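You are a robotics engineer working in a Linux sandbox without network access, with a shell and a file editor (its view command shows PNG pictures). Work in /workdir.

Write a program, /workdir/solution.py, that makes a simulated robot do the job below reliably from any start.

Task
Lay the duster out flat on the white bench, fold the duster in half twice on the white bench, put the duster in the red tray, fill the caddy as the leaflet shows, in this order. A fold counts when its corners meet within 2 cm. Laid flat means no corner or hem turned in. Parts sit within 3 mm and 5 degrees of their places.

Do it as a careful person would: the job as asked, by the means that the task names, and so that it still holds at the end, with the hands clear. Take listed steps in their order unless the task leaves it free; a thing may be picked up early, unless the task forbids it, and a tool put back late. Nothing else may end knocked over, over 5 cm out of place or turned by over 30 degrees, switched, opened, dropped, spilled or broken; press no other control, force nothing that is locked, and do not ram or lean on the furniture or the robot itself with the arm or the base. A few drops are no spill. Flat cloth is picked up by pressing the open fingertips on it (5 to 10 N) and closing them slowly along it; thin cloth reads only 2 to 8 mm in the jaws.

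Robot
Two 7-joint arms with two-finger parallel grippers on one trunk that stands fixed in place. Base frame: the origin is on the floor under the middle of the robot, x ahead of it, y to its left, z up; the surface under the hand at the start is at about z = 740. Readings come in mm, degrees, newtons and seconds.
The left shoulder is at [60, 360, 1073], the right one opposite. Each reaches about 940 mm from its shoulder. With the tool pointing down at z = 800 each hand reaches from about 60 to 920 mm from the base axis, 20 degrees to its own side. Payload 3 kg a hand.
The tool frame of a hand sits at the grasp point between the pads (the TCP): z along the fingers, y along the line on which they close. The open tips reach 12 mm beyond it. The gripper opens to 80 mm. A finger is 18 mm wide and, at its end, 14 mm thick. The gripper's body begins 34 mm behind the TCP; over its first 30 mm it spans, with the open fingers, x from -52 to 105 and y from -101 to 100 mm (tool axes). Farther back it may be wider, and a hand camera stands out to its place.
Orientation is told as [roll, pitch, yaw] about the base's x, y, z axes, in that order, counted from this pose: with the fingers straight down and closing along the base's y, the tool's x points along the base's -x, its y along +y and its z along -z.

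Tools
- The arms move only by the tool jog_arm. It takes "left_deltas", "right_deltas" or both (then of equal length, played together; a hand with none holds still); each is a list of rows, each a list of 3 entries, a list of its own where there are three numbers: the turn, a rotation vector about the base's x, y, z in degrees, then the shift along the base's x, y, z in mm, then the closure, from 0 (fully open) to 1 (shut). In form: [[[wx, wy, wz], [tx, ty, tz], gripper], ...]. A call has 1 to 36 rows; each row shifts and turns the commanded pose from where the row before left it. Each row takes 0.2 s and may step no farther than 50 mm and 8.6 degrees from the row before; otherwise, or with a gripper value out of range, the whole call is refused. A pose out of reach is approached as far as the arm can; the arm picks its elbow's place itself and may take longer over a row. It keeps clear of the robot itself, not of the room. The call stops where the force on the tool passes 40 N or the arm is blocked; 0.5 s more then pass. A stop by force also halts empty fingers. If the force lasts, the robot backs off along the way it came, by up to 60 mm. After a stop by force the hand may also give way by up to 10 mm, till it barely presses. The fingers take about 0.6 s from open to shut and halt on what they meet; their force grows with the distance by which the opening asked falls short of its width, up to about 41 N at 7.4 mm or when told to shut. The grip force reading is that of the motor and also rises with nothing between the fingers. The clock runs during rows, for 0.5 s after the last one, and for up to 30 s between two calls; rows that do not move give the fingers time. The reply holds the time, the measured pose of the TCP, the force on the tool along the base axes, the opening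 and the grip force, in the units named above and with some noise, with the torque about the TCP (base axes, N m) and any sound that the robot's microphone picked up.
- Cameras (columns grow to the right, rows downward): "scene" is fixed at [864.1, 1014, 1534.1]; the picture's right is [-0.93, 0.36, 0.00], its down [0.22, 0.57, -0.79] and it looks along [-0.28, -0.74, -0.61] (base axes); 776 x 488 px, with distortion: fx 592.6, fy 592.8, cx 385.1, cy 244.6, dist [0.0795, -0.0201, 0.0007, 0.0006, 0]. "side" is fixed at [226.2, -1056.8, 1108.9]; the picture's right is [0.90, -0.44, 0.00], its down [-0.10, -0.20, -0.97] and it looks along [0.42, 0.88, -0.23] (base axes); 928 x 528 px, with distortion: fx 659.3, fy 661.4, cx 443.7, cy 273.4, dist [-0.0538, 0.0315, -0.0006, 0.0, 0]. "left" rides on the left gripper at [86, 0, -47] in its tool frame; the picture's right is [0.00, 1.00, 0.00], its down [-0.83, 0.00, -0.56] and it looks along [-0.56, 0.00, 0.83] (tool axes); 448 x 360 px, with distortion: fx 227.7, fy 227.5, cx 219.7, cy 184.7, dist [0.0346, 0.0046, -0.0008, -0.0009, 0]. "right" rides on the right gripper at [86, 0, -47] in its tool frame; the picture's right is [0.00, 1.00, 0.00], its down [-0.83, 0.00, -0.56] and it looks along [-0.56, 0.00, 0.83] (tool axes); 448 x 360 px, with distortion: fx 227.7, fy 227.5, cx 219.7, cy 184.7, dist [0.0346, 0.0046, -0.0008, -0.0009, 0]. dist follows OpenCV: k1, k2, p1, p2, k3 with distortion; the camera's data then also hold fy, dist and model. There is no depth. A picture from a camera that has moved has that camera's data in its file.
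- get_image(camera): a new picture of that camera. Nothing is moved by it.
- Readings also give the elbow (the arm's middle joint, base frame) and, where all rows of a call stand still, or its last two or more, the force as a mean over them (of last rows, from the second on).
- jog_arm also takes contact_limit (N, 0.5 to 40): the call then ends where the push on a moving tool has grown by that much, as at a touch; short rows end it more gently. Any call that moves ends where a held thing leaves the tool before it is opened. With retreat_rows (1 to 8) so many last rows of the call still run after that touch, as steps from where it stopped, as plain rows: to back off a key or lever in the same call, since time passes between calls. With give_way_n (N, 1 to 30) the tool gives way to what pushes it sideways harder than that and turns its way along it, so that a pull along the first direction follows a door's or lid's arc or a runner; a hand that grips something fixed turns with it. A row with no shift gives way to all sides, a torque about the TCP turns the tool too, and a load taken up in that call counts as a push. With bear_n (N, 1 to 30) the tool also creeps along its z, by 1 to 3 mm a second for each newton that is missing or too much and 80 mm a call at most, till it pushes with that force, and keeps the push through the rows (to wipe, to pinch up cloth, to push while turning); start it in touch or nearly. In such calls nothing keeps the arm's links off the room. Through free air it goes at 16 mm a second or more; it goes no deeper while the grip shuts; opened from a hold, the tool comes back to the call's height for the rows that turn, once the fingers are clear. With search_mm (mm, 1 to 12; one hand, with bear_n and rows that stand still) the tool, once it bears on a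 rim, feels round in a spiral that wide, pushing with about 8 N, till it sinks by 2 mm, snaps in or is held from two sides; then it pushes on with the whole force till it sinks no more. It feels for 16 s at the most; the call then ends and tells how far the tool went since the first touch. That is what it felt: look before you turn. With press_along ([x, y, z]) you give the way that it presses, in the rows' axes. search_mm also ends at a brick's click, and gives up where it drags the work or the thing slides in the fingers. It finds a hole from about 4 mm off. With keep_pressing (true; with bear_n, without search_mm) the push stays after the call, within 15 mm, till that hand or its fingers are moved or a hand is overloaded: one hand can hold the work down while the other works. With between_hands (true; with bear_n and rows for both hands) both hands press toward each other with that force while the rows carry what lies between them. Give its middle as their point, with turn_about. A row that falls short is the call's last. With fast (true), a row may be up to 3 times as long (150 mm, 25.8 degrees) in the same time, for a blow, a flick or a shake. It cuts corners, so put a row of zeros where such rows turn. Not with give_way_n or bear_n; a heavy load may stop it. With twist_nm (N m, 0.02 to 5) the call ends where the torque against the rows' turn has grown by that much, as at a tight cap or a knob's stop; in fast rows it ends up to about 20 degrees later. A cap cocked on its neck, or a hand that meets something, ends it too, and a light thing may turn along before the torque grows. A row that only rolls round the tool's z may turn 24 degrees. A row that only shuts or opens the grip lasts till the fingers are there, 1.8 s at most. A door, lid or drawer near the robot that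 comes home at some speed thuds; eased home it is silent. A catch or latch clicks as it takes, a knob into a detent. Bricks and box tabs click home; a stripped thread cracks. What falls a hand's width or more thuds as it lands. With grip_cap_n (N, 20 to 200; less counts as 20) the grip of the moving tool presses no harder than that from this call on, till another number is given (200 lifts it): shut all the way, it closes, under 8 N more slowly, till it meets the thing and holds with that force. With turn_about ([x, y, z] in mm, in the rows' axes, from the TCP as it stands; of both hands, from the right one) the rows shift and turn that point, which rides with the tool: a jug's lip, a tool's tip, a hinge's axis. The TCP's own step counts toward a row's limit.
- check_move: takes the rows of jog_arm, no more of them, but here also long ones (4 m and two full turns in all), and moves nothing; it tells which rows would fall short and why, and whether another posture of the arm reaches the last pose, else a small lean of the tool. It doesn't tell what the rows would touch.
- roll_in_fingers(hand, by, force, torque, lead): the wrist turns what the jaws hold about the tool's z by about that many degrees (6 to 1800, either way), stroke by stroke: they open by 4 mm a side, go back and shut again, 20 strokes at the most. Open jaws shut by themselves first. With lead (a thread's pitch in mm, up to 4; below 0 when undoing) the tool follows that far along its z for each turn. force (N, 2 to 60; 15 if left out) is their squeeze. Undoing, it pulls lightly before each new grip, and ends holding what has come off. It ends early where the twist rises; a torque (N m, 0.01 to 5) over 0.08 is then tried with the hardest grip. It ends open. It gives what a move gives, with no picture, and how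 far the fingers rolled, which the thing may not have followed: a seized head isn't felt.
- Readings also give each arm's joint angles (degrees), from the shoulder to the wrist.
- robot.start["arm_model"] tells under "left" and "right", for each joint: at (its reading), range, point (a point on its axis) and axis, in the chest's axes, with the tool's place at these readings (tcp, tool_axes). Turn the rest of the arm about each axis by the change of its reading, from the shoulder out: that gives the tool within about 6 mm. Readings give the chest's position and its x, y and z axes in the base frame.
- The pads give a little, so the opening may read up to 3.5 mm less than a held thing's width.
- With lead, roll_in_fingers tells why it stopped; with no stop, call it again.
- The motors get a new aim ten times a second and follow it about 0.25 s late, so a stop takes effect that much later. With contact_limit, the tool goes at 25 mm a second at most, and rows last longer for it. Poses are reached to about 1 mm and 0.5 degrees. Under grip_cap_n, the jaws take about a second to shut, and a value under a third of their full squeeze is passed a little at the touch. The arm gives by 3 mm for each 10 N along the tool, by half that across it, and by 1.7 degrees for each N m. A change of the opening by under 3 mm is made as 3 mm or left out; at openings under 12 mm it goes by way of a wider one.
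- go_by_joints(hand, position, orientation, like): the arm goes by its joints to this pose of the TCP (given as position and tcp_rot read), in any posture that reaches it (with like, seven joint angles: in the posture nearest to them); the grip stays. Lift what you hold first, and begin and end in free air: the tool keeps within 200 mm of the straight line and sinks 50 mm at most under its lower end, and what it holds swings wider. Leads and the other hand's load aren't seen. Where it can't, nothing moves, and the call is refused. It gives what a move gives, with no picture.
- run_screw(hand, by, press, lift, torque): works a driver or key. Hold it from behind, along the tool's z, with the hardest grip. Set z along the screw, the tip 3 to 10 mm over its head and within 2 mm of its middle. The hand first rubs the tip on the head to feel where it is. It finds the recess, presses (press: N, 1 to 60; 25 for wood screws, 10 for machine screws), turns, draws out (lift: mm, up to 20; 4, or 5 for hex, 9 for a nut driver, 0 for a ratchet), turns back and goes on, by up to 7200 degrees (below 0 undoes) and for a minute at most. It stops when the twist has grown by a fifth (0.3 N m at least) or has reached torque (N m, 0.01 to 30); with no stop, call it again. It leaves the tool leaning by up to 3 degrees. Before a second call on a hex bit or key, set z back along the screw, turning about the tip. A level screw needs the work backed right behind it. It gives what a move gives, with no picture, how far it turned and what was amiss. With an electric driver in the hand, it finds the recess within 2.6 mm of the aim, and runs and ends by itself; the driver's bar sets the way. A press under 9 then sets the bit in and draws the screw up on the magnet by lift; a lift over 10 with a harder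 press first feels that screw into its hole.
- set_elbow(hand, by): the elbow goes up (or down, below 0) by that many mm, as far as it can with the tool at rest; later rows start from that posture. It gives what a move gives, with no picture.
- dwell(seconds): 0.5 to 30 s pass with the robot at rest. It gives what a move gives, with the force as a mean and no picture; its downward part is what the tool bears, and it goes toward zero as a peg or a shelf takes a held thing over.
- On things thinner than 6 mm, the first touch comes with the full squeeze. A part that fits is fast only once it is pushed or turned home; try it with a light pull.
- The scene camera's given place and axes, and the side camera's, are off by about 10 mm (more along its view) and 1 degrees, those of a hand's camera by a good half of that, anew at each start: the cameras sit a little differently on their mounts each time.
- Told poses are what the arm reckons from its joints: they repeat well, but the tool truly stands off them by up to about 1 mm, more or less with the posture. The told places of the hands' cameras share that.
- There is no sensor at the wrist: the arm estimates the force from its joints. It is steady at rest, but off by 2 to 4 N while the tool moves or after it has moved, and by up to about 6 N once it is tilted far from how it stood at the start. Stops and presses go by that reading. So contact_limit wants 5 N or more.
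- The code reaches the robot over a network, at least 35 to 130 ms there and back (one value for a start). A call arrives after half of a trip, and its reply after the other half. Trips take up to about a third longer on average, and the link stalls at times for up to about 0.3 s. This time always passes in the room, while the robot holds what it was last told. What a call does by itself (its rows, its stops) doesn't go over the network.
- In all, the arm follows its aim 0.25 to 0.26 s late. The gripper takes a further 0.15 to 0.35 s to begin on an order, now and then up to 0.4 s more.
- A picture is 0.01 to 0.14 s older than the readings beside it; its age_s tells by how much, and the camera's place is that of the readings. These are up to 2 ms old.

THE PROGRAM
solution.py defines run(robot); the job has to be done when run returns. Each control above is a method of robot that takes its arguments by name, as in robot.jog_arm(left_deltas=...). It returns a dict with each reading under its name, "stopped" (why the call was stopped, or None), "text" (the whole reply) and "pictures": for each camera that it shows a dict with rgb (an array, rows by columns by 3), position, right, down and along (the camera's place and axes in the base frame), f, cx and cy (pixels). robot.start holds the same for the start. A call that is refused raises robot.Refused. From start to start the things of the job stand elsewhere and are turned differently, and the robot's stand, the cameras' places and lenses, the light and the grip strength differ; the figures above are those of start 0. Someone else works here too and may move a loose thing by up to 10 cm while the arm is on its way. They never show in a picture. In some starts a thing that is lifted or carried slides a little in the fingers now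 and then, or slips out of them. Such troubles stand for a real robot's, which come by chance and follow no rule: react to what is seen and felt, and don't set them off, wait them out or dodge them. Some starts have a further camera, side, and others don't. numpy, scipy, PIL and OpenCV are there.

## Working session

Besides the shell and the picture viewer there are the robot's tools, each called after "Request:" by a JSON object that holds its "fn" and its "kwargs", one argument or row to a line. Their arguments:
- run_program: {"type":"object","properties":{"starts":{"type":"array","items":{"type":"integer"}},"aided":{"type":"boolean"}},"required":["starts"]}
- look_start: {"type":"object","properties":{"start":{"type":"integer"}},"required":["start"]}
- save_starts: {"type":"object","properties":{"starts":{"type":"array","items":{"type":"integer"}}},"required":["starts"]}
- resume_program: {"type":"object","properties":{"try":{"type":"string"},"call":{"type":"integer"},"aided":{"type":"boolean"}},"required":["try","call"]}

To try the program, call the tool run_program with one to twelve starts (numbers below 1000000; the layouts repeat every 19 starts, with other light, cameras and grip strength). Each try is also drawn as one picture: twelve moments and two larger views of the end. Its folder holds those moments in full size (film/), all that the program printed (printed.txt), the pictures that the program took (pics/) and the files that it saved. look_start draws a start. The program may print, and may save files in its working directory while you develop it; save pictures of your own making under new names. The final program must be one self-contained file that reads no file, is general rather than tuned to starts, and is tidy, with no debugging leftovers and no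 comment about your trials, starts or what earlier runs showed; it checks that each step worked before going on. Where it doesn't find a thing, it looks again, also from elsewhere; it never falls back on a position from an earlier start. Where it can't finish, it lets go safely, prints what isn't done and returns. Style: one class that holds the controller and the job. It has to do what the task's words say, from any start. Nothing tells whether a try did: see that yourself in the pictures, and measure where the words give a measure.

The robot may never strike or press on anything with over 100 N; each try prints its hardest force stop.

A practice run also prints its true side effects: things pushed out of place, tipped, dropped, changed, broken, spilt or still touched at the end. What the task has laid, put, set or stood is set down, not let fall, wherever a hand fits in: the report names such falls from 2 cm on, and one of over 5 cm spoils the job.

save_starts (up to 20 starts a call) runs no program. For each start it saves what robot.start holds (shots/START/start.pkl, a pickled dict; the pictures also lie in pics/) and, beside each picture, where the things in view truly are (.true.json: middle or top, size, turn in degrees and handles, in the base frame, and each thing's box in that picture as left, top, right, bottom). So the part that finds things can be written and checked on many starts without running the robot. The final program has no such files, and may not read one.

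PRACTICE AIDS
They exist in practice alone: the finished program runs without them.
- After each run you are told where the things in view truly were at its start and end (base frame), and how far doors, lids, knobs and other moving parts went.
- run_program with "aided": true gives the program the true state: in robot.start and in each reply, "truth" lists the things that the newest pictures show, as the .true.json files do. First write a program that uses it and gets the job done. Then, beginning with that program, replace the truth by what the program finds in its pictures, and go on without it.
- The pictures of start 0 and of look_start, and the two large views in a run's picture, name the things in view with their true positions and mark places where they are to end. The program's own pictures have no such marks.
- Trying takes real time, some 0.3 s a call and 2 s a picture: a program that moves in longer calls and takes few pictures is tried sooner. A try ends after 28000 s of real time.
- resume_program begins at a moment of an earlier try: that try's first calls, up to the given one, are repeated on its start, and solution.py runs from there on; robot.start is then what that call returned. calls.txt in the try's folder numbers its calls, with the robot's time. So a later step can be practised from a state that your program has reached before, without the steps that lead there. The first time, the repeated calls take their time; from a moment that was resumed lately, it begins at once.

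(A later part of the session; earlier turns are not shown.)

View /workdir/v/a.png

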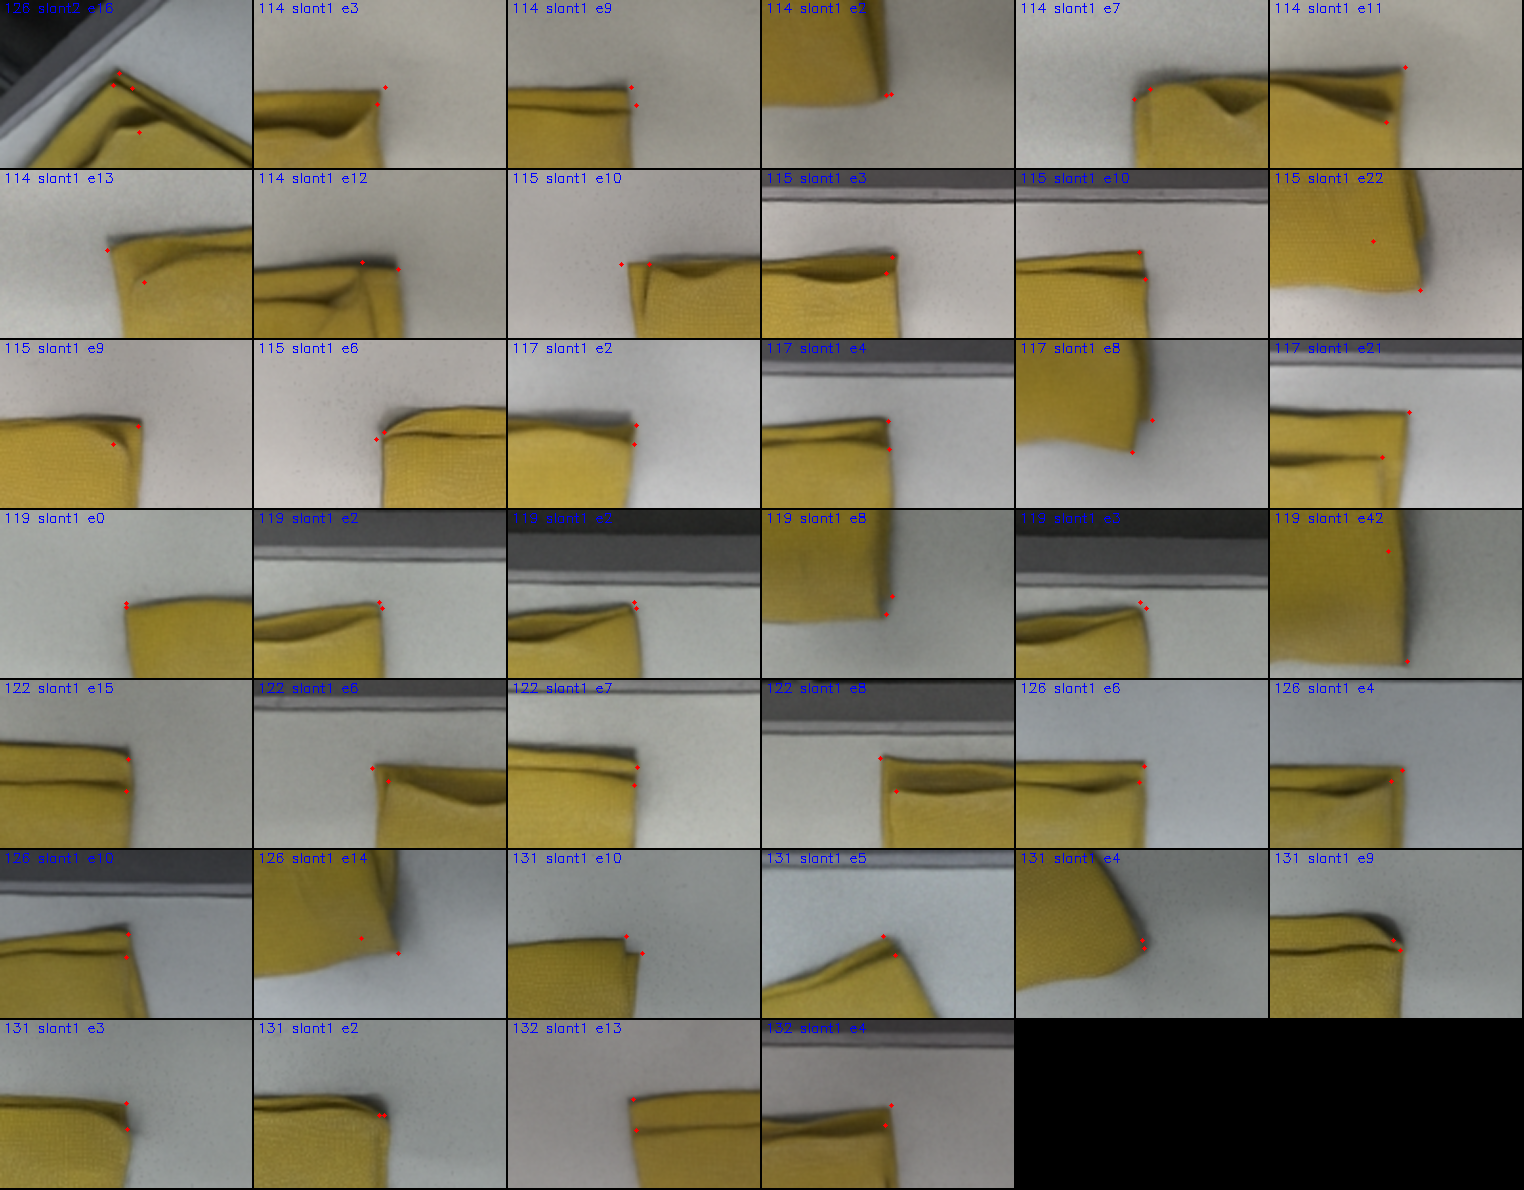

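```bash
cd /workdir && wc -l src/*.py && cat src/f_cloth.py
```

```text
  200 src/a_head.py
  136 src/b_motion.py
  212 src/c_see.py
  160 src/d_survey.py
  115 src/e_shape.py
  533 src/f_cloth.py
  238 src/g_caddy.py
   57 src/h_main.py
 1651 total

    # ---------------------------------------------------------------- handling cloth

    @staticmethod
    def out_for(hand, place, closing):
        """The side for the camera, across the closing line, that leaves the wrist the most play."""
        out = np.cross(UP, unit(closing))
        return -out if out @ ray(heading(place - SHOULDER[hand]) + MID_YAW[hand]) > 0 else out

    def workable(self, hand, place, turn, opening=50):
        return (self.in_range(hand, place, turn) and place[0] > self.near_edge + 8 and place[1] > self.right_edge + 8 and
                self.clearance(at(place, TOUCH), turn, opening, self.skins('tray')) > 12 and
                self.clearance(at(place, TOUCH + 3), turn, opening, posed(TRAY_WALLS, self.things['tray'][1])) > 3)

    def unhindered(self, ways):
        """Whether the hands keep clear of everything that stands on the bench along their (place, turn) marks."""
        standing = self.skins('tray')
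        return all(self.clearance(start[0] + (end[0] - start[0]) * share, end[1], 40, standing) > 12
                   for way in ways.values() for start, end in zip(way, way[1:]) for share in (0.33, 0.67, 1))

    @staticmethod
    def descent(spots, opening=50):
        """The ways down to just over each hand's (place, turn, drift)."""
        return {h: [(at(place + at(turn[:, 0], 0) * 25 * (len(spots) - 1), 885), turn, 1 - opening / 80), (place + (TOUCH + 24) * UP,)]
                for h, (place, turn, _) in spots.items()}

    def press(self, spots, opening, push, insets=None):
        """Brings the fingertips down on the cloth until they bear on it; tells whether they got there.

        A hand with an inset first looks at the edge under it and comes down that far inside it."""
        if not self.move({h: [self.risen(h, 885)] + down for h, down in self.descent(spots, opening).items()}, rest=2, fast=True):
            return False
        places = {h: place for h, (place, _, _) in spots.items()}
        for hand, inset in (insets or {}).items():
            inward = unit(spots[hand][2])
            offset = self.hem_offset(hand, places[hand] - inward * inset, inward)
            self.note('hem', hand, offset, self.probe('hem', places[hand] + inward * np.clip(offset, -10, 10), inward))
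            if offset > 25:
                return False
            places[hand] = places[hand] + inward * np.clip(offset, -10, 10)
        wanted = {h: np.clip(self.load(h), -5, 5) + push for h in spots}
        self.move({h: [(place + (TOUCH + z) * UP,) for z in (14, 5, 0, -push / 3)] for h, place in places.items()}, 12, rest=2)
        for _ in range(4):
            self.note('press', {h: (float(self.place(h)[2]), float(round(self.load(h) - wanted[h], 1))) for h in spots})
            if all(abs(self.load(h) - wanted[h]) < 2.5 for h in spots) or (self.now['stopped'] and not opening):
                break
            self.shift({h: UP * np.clip(0.38 * (self.load(h) - wanted[h]), -3, 2.5) for h in spots}, rest=2)
        return True

    def layer_left(self, hand, inward, inset):
        """Whether a layer still lies on the bench where the hand has just gathered an edge up."""
        edge = self.place(hand) - inward - unit(inward) * inset
        along, depth = self.close_up(hand, edge, -at(unit(self.turn(hand)[:, 0]), 0), unit(inward)).T
        self.note('layer_left', np.sum((abs(along - 2) < 8) & (abs(depth - 9) < 6)), 'of 713')
        return np.sum((abs(along - 2) < 8) & (abs(depth - 9) < 6)) > 500

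    def pinch(self, spots, insets=None, singly=(), wholly=(), push=8, opening=50, dip=0.0):
        """Presses the open fingertips on the cloth and gathers it; each tool goes along its drift while it shuts.

        The finger that travels is lower by the angle `dip`. The hands in `singly` have to take one layer only,
        those in `wholly` all layers, for which they dip more. After a failure the next bite is made to differ."""
        self.fumbles += 1
        dipped = {h: (place, tipped(turn, -drift, dip + 2.5 * (h in wholly)), drift) for h, (place, turn, drift) in spots.items()}
        if not self.press(dipped, opening, push, insets):
            return False
        self.jog({h: [[[0, 0, 0], (drift / 6 * (k < 7)).tolist(), min(1.0, 1 - opening / 80 * (1 - k / 6))] for k in range(1, 10)]
                  for h, (_, _, drift) in spots.items()})
        if max(self.width(h) for h in spots) > 5:
            self.jaws(dict.fromkeys(spots, 0))
        self.move({h: (self.place(h) + 20 * UP, None, 1.0) for h in spots}, rest=1)
        self.note('pinched', {h: self.width(h) for h in spots}, singly, 'dip', dip)
        thick = any(self.width(h) > ONE_LAYER for h in singly)
        if all(self.holds(h) for h in spots) and not thick and not any(self.fumbles < 3 and self.layer_left(h, spots[h][2], insets[h]) for h in wholly):
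            self.fumbles, self.bite = 0, 0
            return True
        self.bite += 3 * (self.bite < 8)
        self.stale += thick
        self.shift({h: -12 * UP for h in spots})
        self.let_go({h: -drift for h, (_, _, drift) in spots.items()}, opening - 6)
        return False

    def smooth(self, corner, outward, depth):
        """Holds the cloth down with one finger, so far inside a corner, while the other sweeps outward over it."""
        opening = min(80.0, depth + 10)
        for veer in (0, 30, -30):
            way = ray(heading(outward) + veer)
            place = corner - way * depth
            spots = {'right': (place, tipped(facing(self.out_for('right', place, way)), way, -2), STILL)}
            if (self.workable('right', place + way * opening / 2, spots['right'][1], opening) and self.in_range('right', *spots['right'][:2]) and
                    self.reachable(self.descent(spots, 0))):
                self.note('smooth', corner.round(), round(depth), veer)
                if self.press(spots, 0, 6):
                    step = self.turn('right')[:, 1] * np.sign(self.turn('right')[:, 1] @ way) * opening / 16
                    end = self.place('right') + 8 * step + UP
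                    if not self.jog({'right': [[[0, 0, 0], (step * (1 < k < 10)).tolist(), 1 - opening / 80 * min(1, k / 8)] for k in range(1, 11)]}):
                        self.move({'right': (end,)}, opening / 6, rest=1)
                return

    def let_go(self, drifts, opening=44.0):
        self.jog({h: [[[0, 0, 0], (drift / 4 * (k < 5)).tolist(), 1 - opening / 80 * min(1, k / 4)] for k in range(1, 7)]
                  for h, drift in drifts.items()})

    @staticmethod
    def line(left, right):
        """The middle, course and span of the line from the right hand to the left."""
        return (left + right) / 2, 100 + wrap(heading(left - right) - 100), gap(left, right)

    def carriage(self, left, right, stations, lean):
        """The ways that take both hands from these places through (middle, course, span) stations, cloth unstrained."""
        ways, last = {h: [] for h in HANDS}, self.line(left, right)
        for station in stations:
            for share in np.linspace(0, 1, 2 + int(abs(station[1] - last[1]) / 14))[1:]:
                middle, course, span = (a + (b - a) * share for a, b in zip(last, station))
                for hand, out in zip(HANDS, (ray(course), -ray(course))):
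                    ways[hand].append((middle + out * span / 2, facing(out, lean)))
            last = station
        return ways

    def carry(self, stations, lean, step):
        done = self.move(self.carriage(self.place('left'), self.place('right'), stations, lean), step)
        return done and all(self.holds(h) for h in HANDS)

    def can_carry(self, spots, stations, lean):
        ways = self.carriage(spots['left'][0], spots['right'][0], stations, lean)
        return self.reachable({h: down + ways[h] for h, down in self.descent(spots).items()})

    def trail(self, hand, top=1215.0):
        """Lets the duster hang from one hand and draws it over the bench, so that a corner trails."""
        here = self.place(hand)
        if hand == 'right' and gap(self.things['tray'][1], self.parking) < 40:
            start, end, out = self.zone + (-125, 135, 0), np.array([self.zone[0] + 105, self.right_edge + 60, 0]), ray(-50)
        else:
            start, end, out = self.zone + (-110, 60, 0), self.zone + (90, 90, 0), ACROSS if hand == 'left' else -ACROSS
        aside = at((here[0], min(here[1], self.zone[1] + 10)), max(here[2], 830))
        self.move({hand: [(aside,), (at(start + (40, -60, 0), top - 70), facing(out)), (at(start, top),)]})
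        self.move({hand: [(at(start + (end - start) * share, z),) for share, z in ((0.05, top - 40), (0.4, top - 150), (0.88, 830), (1, 772))]}, 42)
        self.let_go({hand: STILL})
        return end

    def set_down(self):
        """Lays the duster on the bench with one hand after a two-handed carry has gone wrong."""
        holder = next((h for h in ('right', 'left') if self.holds(h)), None)
        self.note('set_down', holder)
        for hand in HANDS:
            if hand != holder:
                self.jaws({hand: 50}, 2)
                self.move({hand: [self.risen(hand, 1000), REST[hand]]})
        if holder:
            self.trail(holder, 1130.0)

    # ---------------------------------------------------------------- laying the duster flat

    def draw_out(self, outline, last_hold):
        """Lifts the duster by the tip that lies farthest from `last_hold`; returns where it was let go, or None."""
        middle, holds = outline.mean(0), []
        for index in range(0, len(outline), 3):
            inward = unit(outline[np.linalg.norm(outline - outline[index], axis=1) < 60].mean(0) - outline[index] +
                          np.cross(UP, outline[(index + 8) % len(outline)] - outline[index - 8]) * 0.2)
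            place = outline[index] + inward * (18 if self.fumbles % 2 else 40)
            if self.depth_in(outline, place + inward * 20) > 5:
                tip = outline[index]
                worth = gap(tip, middle) + 0.3 * (middle[1] - tip[1]) if last_hold is None else gap(tip, last_hold)
                holds.append((worth + self.luck.uniform(0, 4 + 25 * self.fumbles), place, facing(self.out_for('right', place, inward)), inward * 25))
        for _, *spot in sorted(holds, key=lambda hold: -hold[0]):
            if self.workable('right', *spot[:2]) and self.reachable(self.descent({'right': spot})):
                self.note('draw_out', spot[0].round())
                return self.trail('right') if self.pinch({'right': spot}) else None
        return None

    def hand_spots(self, ends, inward, leans, opening=50):
        """The ways in which both hands can take hold at the left and right (point, margin, inset) ends of a line."""
        out, choices = unit(ends[0][0] - ends[1][0]), []
        for hand, (point, margin, inset, *_), way in zip(HANDS, ends, (out, -out)):
            place = point - way * margin + inward * (inset + 25 - opening / 2)
            choices.append([(place, facing(way, lean), inward * opening / 2) for lean in leans if self.workable(hand, place, facing(way, lean), opening)])
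        return [dict(zip(HANDS, pair)) for pair in product(choices[0][:3], choices[1][:1] + choices[1][1:][-1:])]

    def inset(self):
        """How far inside a hem the hand takes hold; farther after a miss."""
        return 5.2 + self.bite / 2

    def top_hem(self, outline):
        """The corners of the upper layer's hem, where the duster lies folded once."""
        box = self.frame(outline)
        if box is not None and 0.42 < self.spread(outline) < 0.62 and gap(box[0], box[1]) > SIDE - 40:
            a, b = max(box[:2], box[2:], key=lambda side: side.sum(0) @ self.open_side)
            for margin in (13, 45):
                yield 90 - margin, [(corner, margin + self.bite, 7, True) for corner in (a, b)], ray(heading(b - a) + 90)

    def near_hem(self, outline):
        """The near hem of a duster that lies open but for a corner; laid from there, it is turned over."""
        box = self.frame(outline)
        if box is not None and self.spread(outline) > 0.9:
            box = self.side_first(box, -AHEAD)
            sides, dents = self.flaws(outline, box, 0)
            if np.abs(sides).max() < 26 and 12 < dents[:2].max() < 36:
                ends = [(corner, 13 + self.bite + 1.7 * dent * (dent > 9), self.inset(), False) for corner, dent in zip(box[:2], dents)]
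                yield self.luck.uniform(55, 100), ends, ray(heading(box[1] - box[0]) + 90)

    def whole_hems(self, outline):
        """Pairs of square corners that have a whole hem between them, each with its worth."""
        spread = self.spread(outline)
        corners = [c for c in self.corners(outline) if 62 < c['angle'] < 118 and spread > 0.44]
        for a, b in permutations(corners, 2):
            length, course = gap(a['tip'], b['tip']), heading(b['tip'] - a['tip'])
            between = np.roll(outline, -a['index'], 0)[:(b['index'] - a['index']) % len(outline)]
            skew = abs(wrap(heading(a['on']) - course)), abs(wrap(heading(-b['back']) - course))
            if SIDE - 50 < length < SIDE + 15 and max(skew) < 25 and np.abs(np.cross(ray(course), between - a['tip'])[:, 2]).max() < 32:
                flaws = sum(abs(c['angle'] - 90) / 2 + max(0, 70 - c['run']) / 4 + c['blunt'] for c in (a, b))
                inward = ray(course + 90)
                worth = 58 + 120 * max(0.0, spread - 0.7) - abs(length - SIDE) / 2 - sum(skew) / 2 - flaws + (10 if spread > 0.55 else 90) * (inward[0] - 1)
                for margin in (13, 45):
                    yield worth + self.luck.uniform(0, 14) - margin / 2, [(c['tip'], margin + self.bite, self.inset(), spread < 0.55) for c in (a, b)], inward

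    def part_hems(self, outline):
        """Long straight edges that trailed when the duster was last laid; of two layers only one may be taken."""
        square, pointed = (20, self.inset() + 2, self.spread(outline) < 0.7), (25, 8, False)
        for corner in self.corners(outline):
            for way in (-1, 1):
                run, along, _ = self.straight(outline, corner['index'], way, SIDE + 40, 10)
                inward = np.cross(UP, along * way)
                for length in np.arange(min(run, SIDE), 175 + square[0], -25.0) if inward[0] > 0.2 and run < SIDE + 25 else ():
                    last = corner['tip'] + along * length
                    holds = (pointed if corner['angle'] < 65 else square,
                             square if self.depth_in(outline, last - along * 45 + inward * 75) > 0 else pointed)
                    if square in holds:
                        yield length - 25 * along[1] + self.luck.uniform(0, 15 * self.fumbles), [(corner['tip'],) + holds[0], (last,) + holds[1]], inward

    def flanks(self, outline, head):
< truncated lines 240-295 >
...           self.let_go({h: 12 * AHEAD for h in HANDS})
                else:
                    self.set_down()
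            return True
        return False

    def take_up_slack(self, kind, ends):
        """The span at which the hands lay the duster; unless they hold a whole hem, it is felt out."""
        left, right = self.place('left'), self.place('right')
        if kind == 'hem':
            return SIDE - 4 - ends[0][1] - ends[1][1]
        pull = unit(left - right) * max(0.0, (400 if kind == 'ends' else SIDE + 5 - ends[0][1] - ends[1][1]) - gap(left, right)) / 2
        if np.linalg.norm(pull) > 3:
            self.shift({'left': pull, 'right': -pull}, step=5, contact_limit=5)
        self.note('stretched', round(gap(self.place('left'), self.place('right'))))
        return gap(self.place('left'), self.place('right')) - (6 if self.now['stopped'] else 0)

    def open_up(self, outline):
        """Makes the one move that best works the duster open; returns where it then lies."""
        spread = self.spread(outline)
        if not self.fumbles:
            self.stale = self.stale + 1 if spread < min(self.widest + 0.04, 0.8) else 0
        self.widest = max(self.widest, spread)
        self.note('spread %.2f' % spread, 'stale', self.stale, 'draws', self.draws, 'fumbles', self.fumbles)
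        if self.fumbles > 5:
            tried = False
        elif self.open_side is not None and self.fumbles < 3 and self.lay_out(self.top_hem(outline), 'hem'):
            tried = True
        elif self.draws:
            long = np.linalg.norm(outline - self.last_hold, axis=1).max() > 390
            tried = (self.draws > 1 or long) and (self.lay_out(self.flanks(outline, self.last_hold), 'ends') or
                                                  self.lay_out(self.far_ends(outline), 'ends'))
        else:
            tried = spread > 0.38 and self.stale < 2 and (self.lay_out([*self.whole_hems(outline), *self.near_hem(outline)], 'hem') or
                                                          self.lay_out(self.part_hems(outline), 'edge') or
                                                          self.lay_out(self.far_ends(outline), 'ends'))
        if not tried:
            end = self.draw_out(outline, self.last_hold)
            if end is not None:
                self.last_hold, self.draws, self.widest, self.open_side = end, self.draws + 1, 0.0, None
                return self.zone - 70 * ACROSS
        elif not self.fumbles:
            self.last_hold, self.draws, self.open_side = self.zone + 250 * AHEAD, 0, None
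            return self.zone
        return outline.mean(0)

    # ---------------------------------------------------------------- folding and stowing

    @staticmethod
    def side_first(box, way):
        """The box's corners, counter-clockwise, beginning with the side that faces `way`."""
        return np.roll(box, -np.argmax((box + np.roll(box, -1, 0)) @ way), 0)

    @staticmethod
    def shear(box):
        """By how much the box's first diagonal is longer than its second."""
        return gap(box[0], box[2]) - gap(box[1], box[3])

    def square_up(self, box):
        """Draws the shorter diagonal of the flat duster longer with a fingertip on each of its ends."""
        ends = sorted(box[1::2] if self.shear(box) > 0 else box[::2], key=lambda corner: -corner[1])
        way = unit(ends[0] - ends[1])
        spots = {h: (end - way * side * 32, facing(ACROSS * side, 6), way * side) for h, end, side in zip(HANDS, ends, (1, -1))}
        self.note('square_up', round(self.shear(box)))
        if not (all(self.workable(h, *spots[h][:2], 0) for h in HANDS) and self.reachable(self.descent(spots, 0)) and self.press(spots, 0, 6)):
            return False
        return self.shift({h: out * (abs(self.shear(box)) / 5 + 3.8) for h, (_, _, out) in spots.items()}, step=3, rest=1)

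    def slew(self, box, goal, course, period, level=0.0):
        """Presses the open fingertips on the folded duster's middle and slides it, all layers as one, to `goal`, its first side along `course`."""
        middle, angle = box.mean(0), wrap(course - heading(box[1] - box[0]), period)
        turn = min((facing(ray(heading(box[1] - box[0]) + a)) for a in (90, 270)),
                   key=lambda turn: max(self.wound('right', middle, turn), self.wound('right', goal, spin(angle * UP) @ turn)))
        self.note('slew', middle.round(), goal.round(), round(angle))
        if self.press({'right': (at(middle, level), turn, STILL)}, 80, 8):
            self.jog(self.rows({'right': (at(goal, self.place('right')[2]), spin(angle * UP) @ turn)}, 10, 7)[0])

    @staticmethod
    def arc(start, goal, turn, folds):
        """The marks along which a hand takes its corner over, leaning the way it goes toward the end."""
        way = goal - at(start, 0)
        return [(at(start + way * share, TOUCH + rise), tipped(turn, way, 15 * max(0.0, 2 * share - 1))) for share, rise in ARCS[folds]]

    def fold_plan(self, box, folds):
        """How both hands can lay the far edge on the near one, or None."""
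        far_right, far_left, near_left, near_right = self.side_first(box, AHEAD)
        inward, along = unit(near_left + near_right - far_left - far_right), unit(near_left - near_right)
        margin, inset = (13, 11) if folds else (13 + self.bite, self.inset())
        corners = {'left': (near_left, -along, -inward), 'right': (near_right, along, -inward)}
        aims = {h: along * margin + back * (inset + 22) for h, (_, along, back) in corners.items()}
        for opening in (50, 36):
            for spots in self.hand_spots([(far_left, margin, inset), (far_right, margin, inset)], inward, (10 - 4 * folds, 6 + 4 * folds, 0, 20), opening):
                arcs = {h: self.arc(spots[h][0], corners[h][0] + aims[h], spots[h][1], folds) for h in HANDS}
                if self.unhindered(arcs) and self.reachable({h: down + arcs[h] for h, down in self.descent(spots).items()}):
                    return spots, opening, inset + 25 - opening / 2, corners, aims
        self.note('NOFOLD', folds, box[:, :2].round().tolist())
        return None

    def fold(self, folds, spots, opening, inset, corners, aims):
        """Takes the far corners over; shortly before it lays them down, each hand looks where the corner under it now lies."""
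        self.note('FOLDING', folds, 'inset', inset, 'opening', opening, 'lean %.0f' % np.linalg.norm(self.split('left', *spots['left'][:2])[0]))
        if not self.pinch(spots, dict.fromkeys(HANDS, inset), wholly=HANDS[:folds], push=8 + 4 * folds, opening=opening, dip=2 - folds):
            return False
        starts = {h: self.place(h) for h in HANDS}
        self.laid('pinched', None)
        if self.move({h: self.arc(starts[h], corners[h][0] + aims[h], spots[h][1], folds)[:-2] for h in HANDS}, 22, rest=1):
            left, right = (self.corner_near(h, *corners[h]) + aims[h] for h in HANDS)
            self.note('corners', [(g - corners[h][0] - aims[h])[:2].round(1).tolist() for h, g in zip(HANDS, (left, right))], round(gap(left, right) - gap(*starts.values())))
            strain = unit(left - right) * (gap(left, right) - gap(*starts.values())) / 2
            self.move({h: self.arc(starts[h], goal, spots[h][1], folds)[-2:] for h, goal in zip(HANDS, (left - strain, right + strain))}, 18)
        if self.place('right')[2] < TOUCH + 25 and all(self.holds(h) for h in HANDS):
            self.laid('placed', None)
            self.let_go({h: -corners[h][2] * 8 for h in HANDS}, 36)
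            self.move({h: [(self.place(h) + 30 * UP,), (self.place(h) + 80 * UP + 30 * AHEAD, spots[h][1])] for h in HANDS})
        else:
            self.set_down()
        return True

    def examine(self, near, folds, level=0.0):
        """Looks at the duster; returns its outline and, if that is about right for so many folds, its corners and their dents."""
        distance, height = VIEWS[folds]
        outline = self.see_duster(near, distance, height + level)
        box = self.frame(outline)
        if box is None:
            return outline, None, None
        sides, dents = self.flaws(outline, box, folds)
        self.note('sheet', box[:, :2].round().astype(int).tolist(), 'folds', folds, sides.round(), dents.round(1), 'shear', round(self.shear(box)), 'creases', self.creases(outline, height + level))
        return (outline, None, None) if np.abs(sides).max() > 26 or dents.max() > 32 else (outline, box, dents)

    def neat(self, outline, box, folds, level=0.0):
        """Whether the duster, as just seen, lies well with so many folds; its own corners are judged the most strictly."""
        sides, dents = self.flaws(outline, box, folds)
        own = dents[np.argsort(box @ self.open_side)[folds - 3:]] if folds else dents
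        return (np.abs(sides).max() < (11, 14.5, 11)[folds] and np.ptp(sides) < (22, 19, 15)[folds] and
                dents.max() < 13 + level and own.max() < (13, 6, 9.3)[folds] and
                self.creases(outline, VIEWS[folds][1] + level) < (9999, 250, 200 + 50 * level)[folds])

    def smooth_corners(self, box, depths):
        for k, depth in depths.items():
            self.smooth(box[k], unit(box[k] - box[k - 1]) + unit(box[k] - box[k - 3]), depth)

    def flatten(self, near):
        """Looks at the duster and, if it lies about flat, smooths and squares it; returns its outline and, if it is flat, its corners."""
        outline, box, dents = self.examine(near, 0)
        worst = math.inf
        for rounds in range(3):
            if box is None:
                return outline, None
            rough = {k: np.clip(2 * dent + 28, 48, 78) for k, dent in enumerate(dents) if dent > 6 + 3 * rounds and rounds < 2}
            if dents.max() > max(13, worst - 2):
                break
            worst = dents.max()
            self.smooth_corners(box, rough)
            if not rough and not (abs(self.shear(box)) > 7 and worst < 13 and self.square_up(box)):
                break
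            outline, box, dents = self.examine(box.mean(0), 0)
        return outline, box if box is not None and self.neat(outline, box, 0) else None

    def dress(self, near, folds, way):
        """Smooths the folded duster's corners that lie toward `way`; returns its outline and, if it lies well, its corners."""
        outline, box, _ = self.examine(near, folds)
        if box is not None:
            self.smooth_corners(box, dict.fromkeys(np.argsort(box @ way)[folds - 3:], 66))
            outline, box, _ = self.examine(box.mean(0), folds)
        return outline, box if box is not None and self.neat(outline, box, folds) else None

    def turn_half(self, outline, box):
        """Slides the halved duster round to where both hands can fold it again, its hems to the left; returns its outline and corners."""
        roomy = np.array([(1, -1, 0), (1, 1, 0), (-1, 1, 0), (-1, -1, 0)]) * (SIDE / 2 + 6, SIDE / 4 + 6, 0)
        goals = [self.zone + (x, SIDE / 4 + y, 0) for x in (0, -15) for y in (0, -25, 20, -50)]
        for goal in goals:
            if goal is goals[-1] or self.fold_plan(goal + roomy, 1):
                self.slew(self.side_first(box, -self.open_side), goal, 0, 360)
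                self.open_side = ACROSS
                outline, box, _ = self.examine(goal, 1)
                if box is None or self.fold_plan(box, 1):
                    break
        return outline, box

    def fold_twice(self, outline, box):
        """Folds the flat duster twice, checking each fold; returns its last outline and, if all went well, its corners."""
        for folds in (0, 1):
            for _ in range(4):
                plan = box is not None and self.fold_plan(box, folds)
                if not plan:
                    return outline, None
                self.draws, self.widest = 0, 0.0
                if self.fold(folds, *plan):
                    break
                outline, box = self.dress(box.mean(0), 1, AHEAD) if folds else self.flatten(box.mean(0))
            else:
                return outline, None
            self.open_side = folds * ACROSS - AHEAD
            outline, box = self.dress(box.mean(0) - SIDE / 4 * AHEAD, folds + 1, self.open_side)
            if box is not None and not folds:
                outline, box = self.turn_half(outline, box)
        return outline, box

    def fold_duster(self, near):
        """Works the duster open and folds it, over and over, until it lies well folded; returns its corners."""
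        self.draws, self.widest, self.last_hold, self.open_side = 0, 0.0, None, None
        while self.now['time'] < TIME_FOR_DUSTER:
            outline, box = self.flatten(near)
            if box is not None:
                self.fumbles = self.bite = 0
                outline, box = self.fold_twice(outline, box)
                self.fumbles = self.bite = 0
            if box is not None:
                return box
            near = self.open_up(outline)
        raise GiveUp('the duster could not be laid flat and folded')

    def draw_in(self, packet):
        """Draws the packet by its closed corner over the tray's corner and into the tray; tells whether the hand took hold."""
        tip = packet[np.argmin(packet @ self.open_side)]
        outward = unit(tip - packet.mean(0))
        place = tip - outward * (20 + self.bite) + 2 * UP
        turn = facing(self.out_for('right', place, outward))
        self.note('draw_in', tip.round())
        if not self.pinch({'right': (place, turn, -outward * 25)}, push=12):
            return False
        tray = self.things['tray'][1]
        way = ray(tray[2] - 42)
        end, turn = at(tray, 0) + ray(tray[2] - 45) * 78, spin(wrap(tray[2] - 39 - heading(outward)) * UP) @ turn
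        self.move({'right': [(at(self.place('right') + outward * 25, 850),)] +
                            [(at(end - way * back, z), turn) for back, z in ((265, 850), (125, 850), (35, 798), (0, 774))]}, 20)
        self.let_go({'right': way * 8}, 36)
        return True

    def stow(self, packet):
        """Brings the tray and the packet corner to corner and lays the packet in it; tells whether it lies there well folded."""
        spot = np.array([self.zone[0] + 160, self.parking[1], 0])
        start = spot + (150 + SIDE / 4) * (ACROSS - AHEAD)
        self.slew(packet, start, 0, 90)
        self.slide_tray(spot)
        for _ in range(4):
            packet = self.examine(start, 2)[1]
            if packet is None or self.draw_in(packet):
                break
        for nudges in range(3):
            tray = self.see_tray()[0]
            outline, packet, _ = self.examine(tray, 2, FLOOR)
            reach = np.abs((outline - at(tray, 0)) @ spin(tray[2] * UP)).max()
            self.note('in tray', round(reach))
            if packet is None or reach > 160:
                return False
            if reach < 114 or nudges == 2:
                return reach < 123 and self.neat(outline, packet, 2, FLOOR)
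            self.slew(packet, at(tray, 0), tray[2], 90, FLOOR)
```

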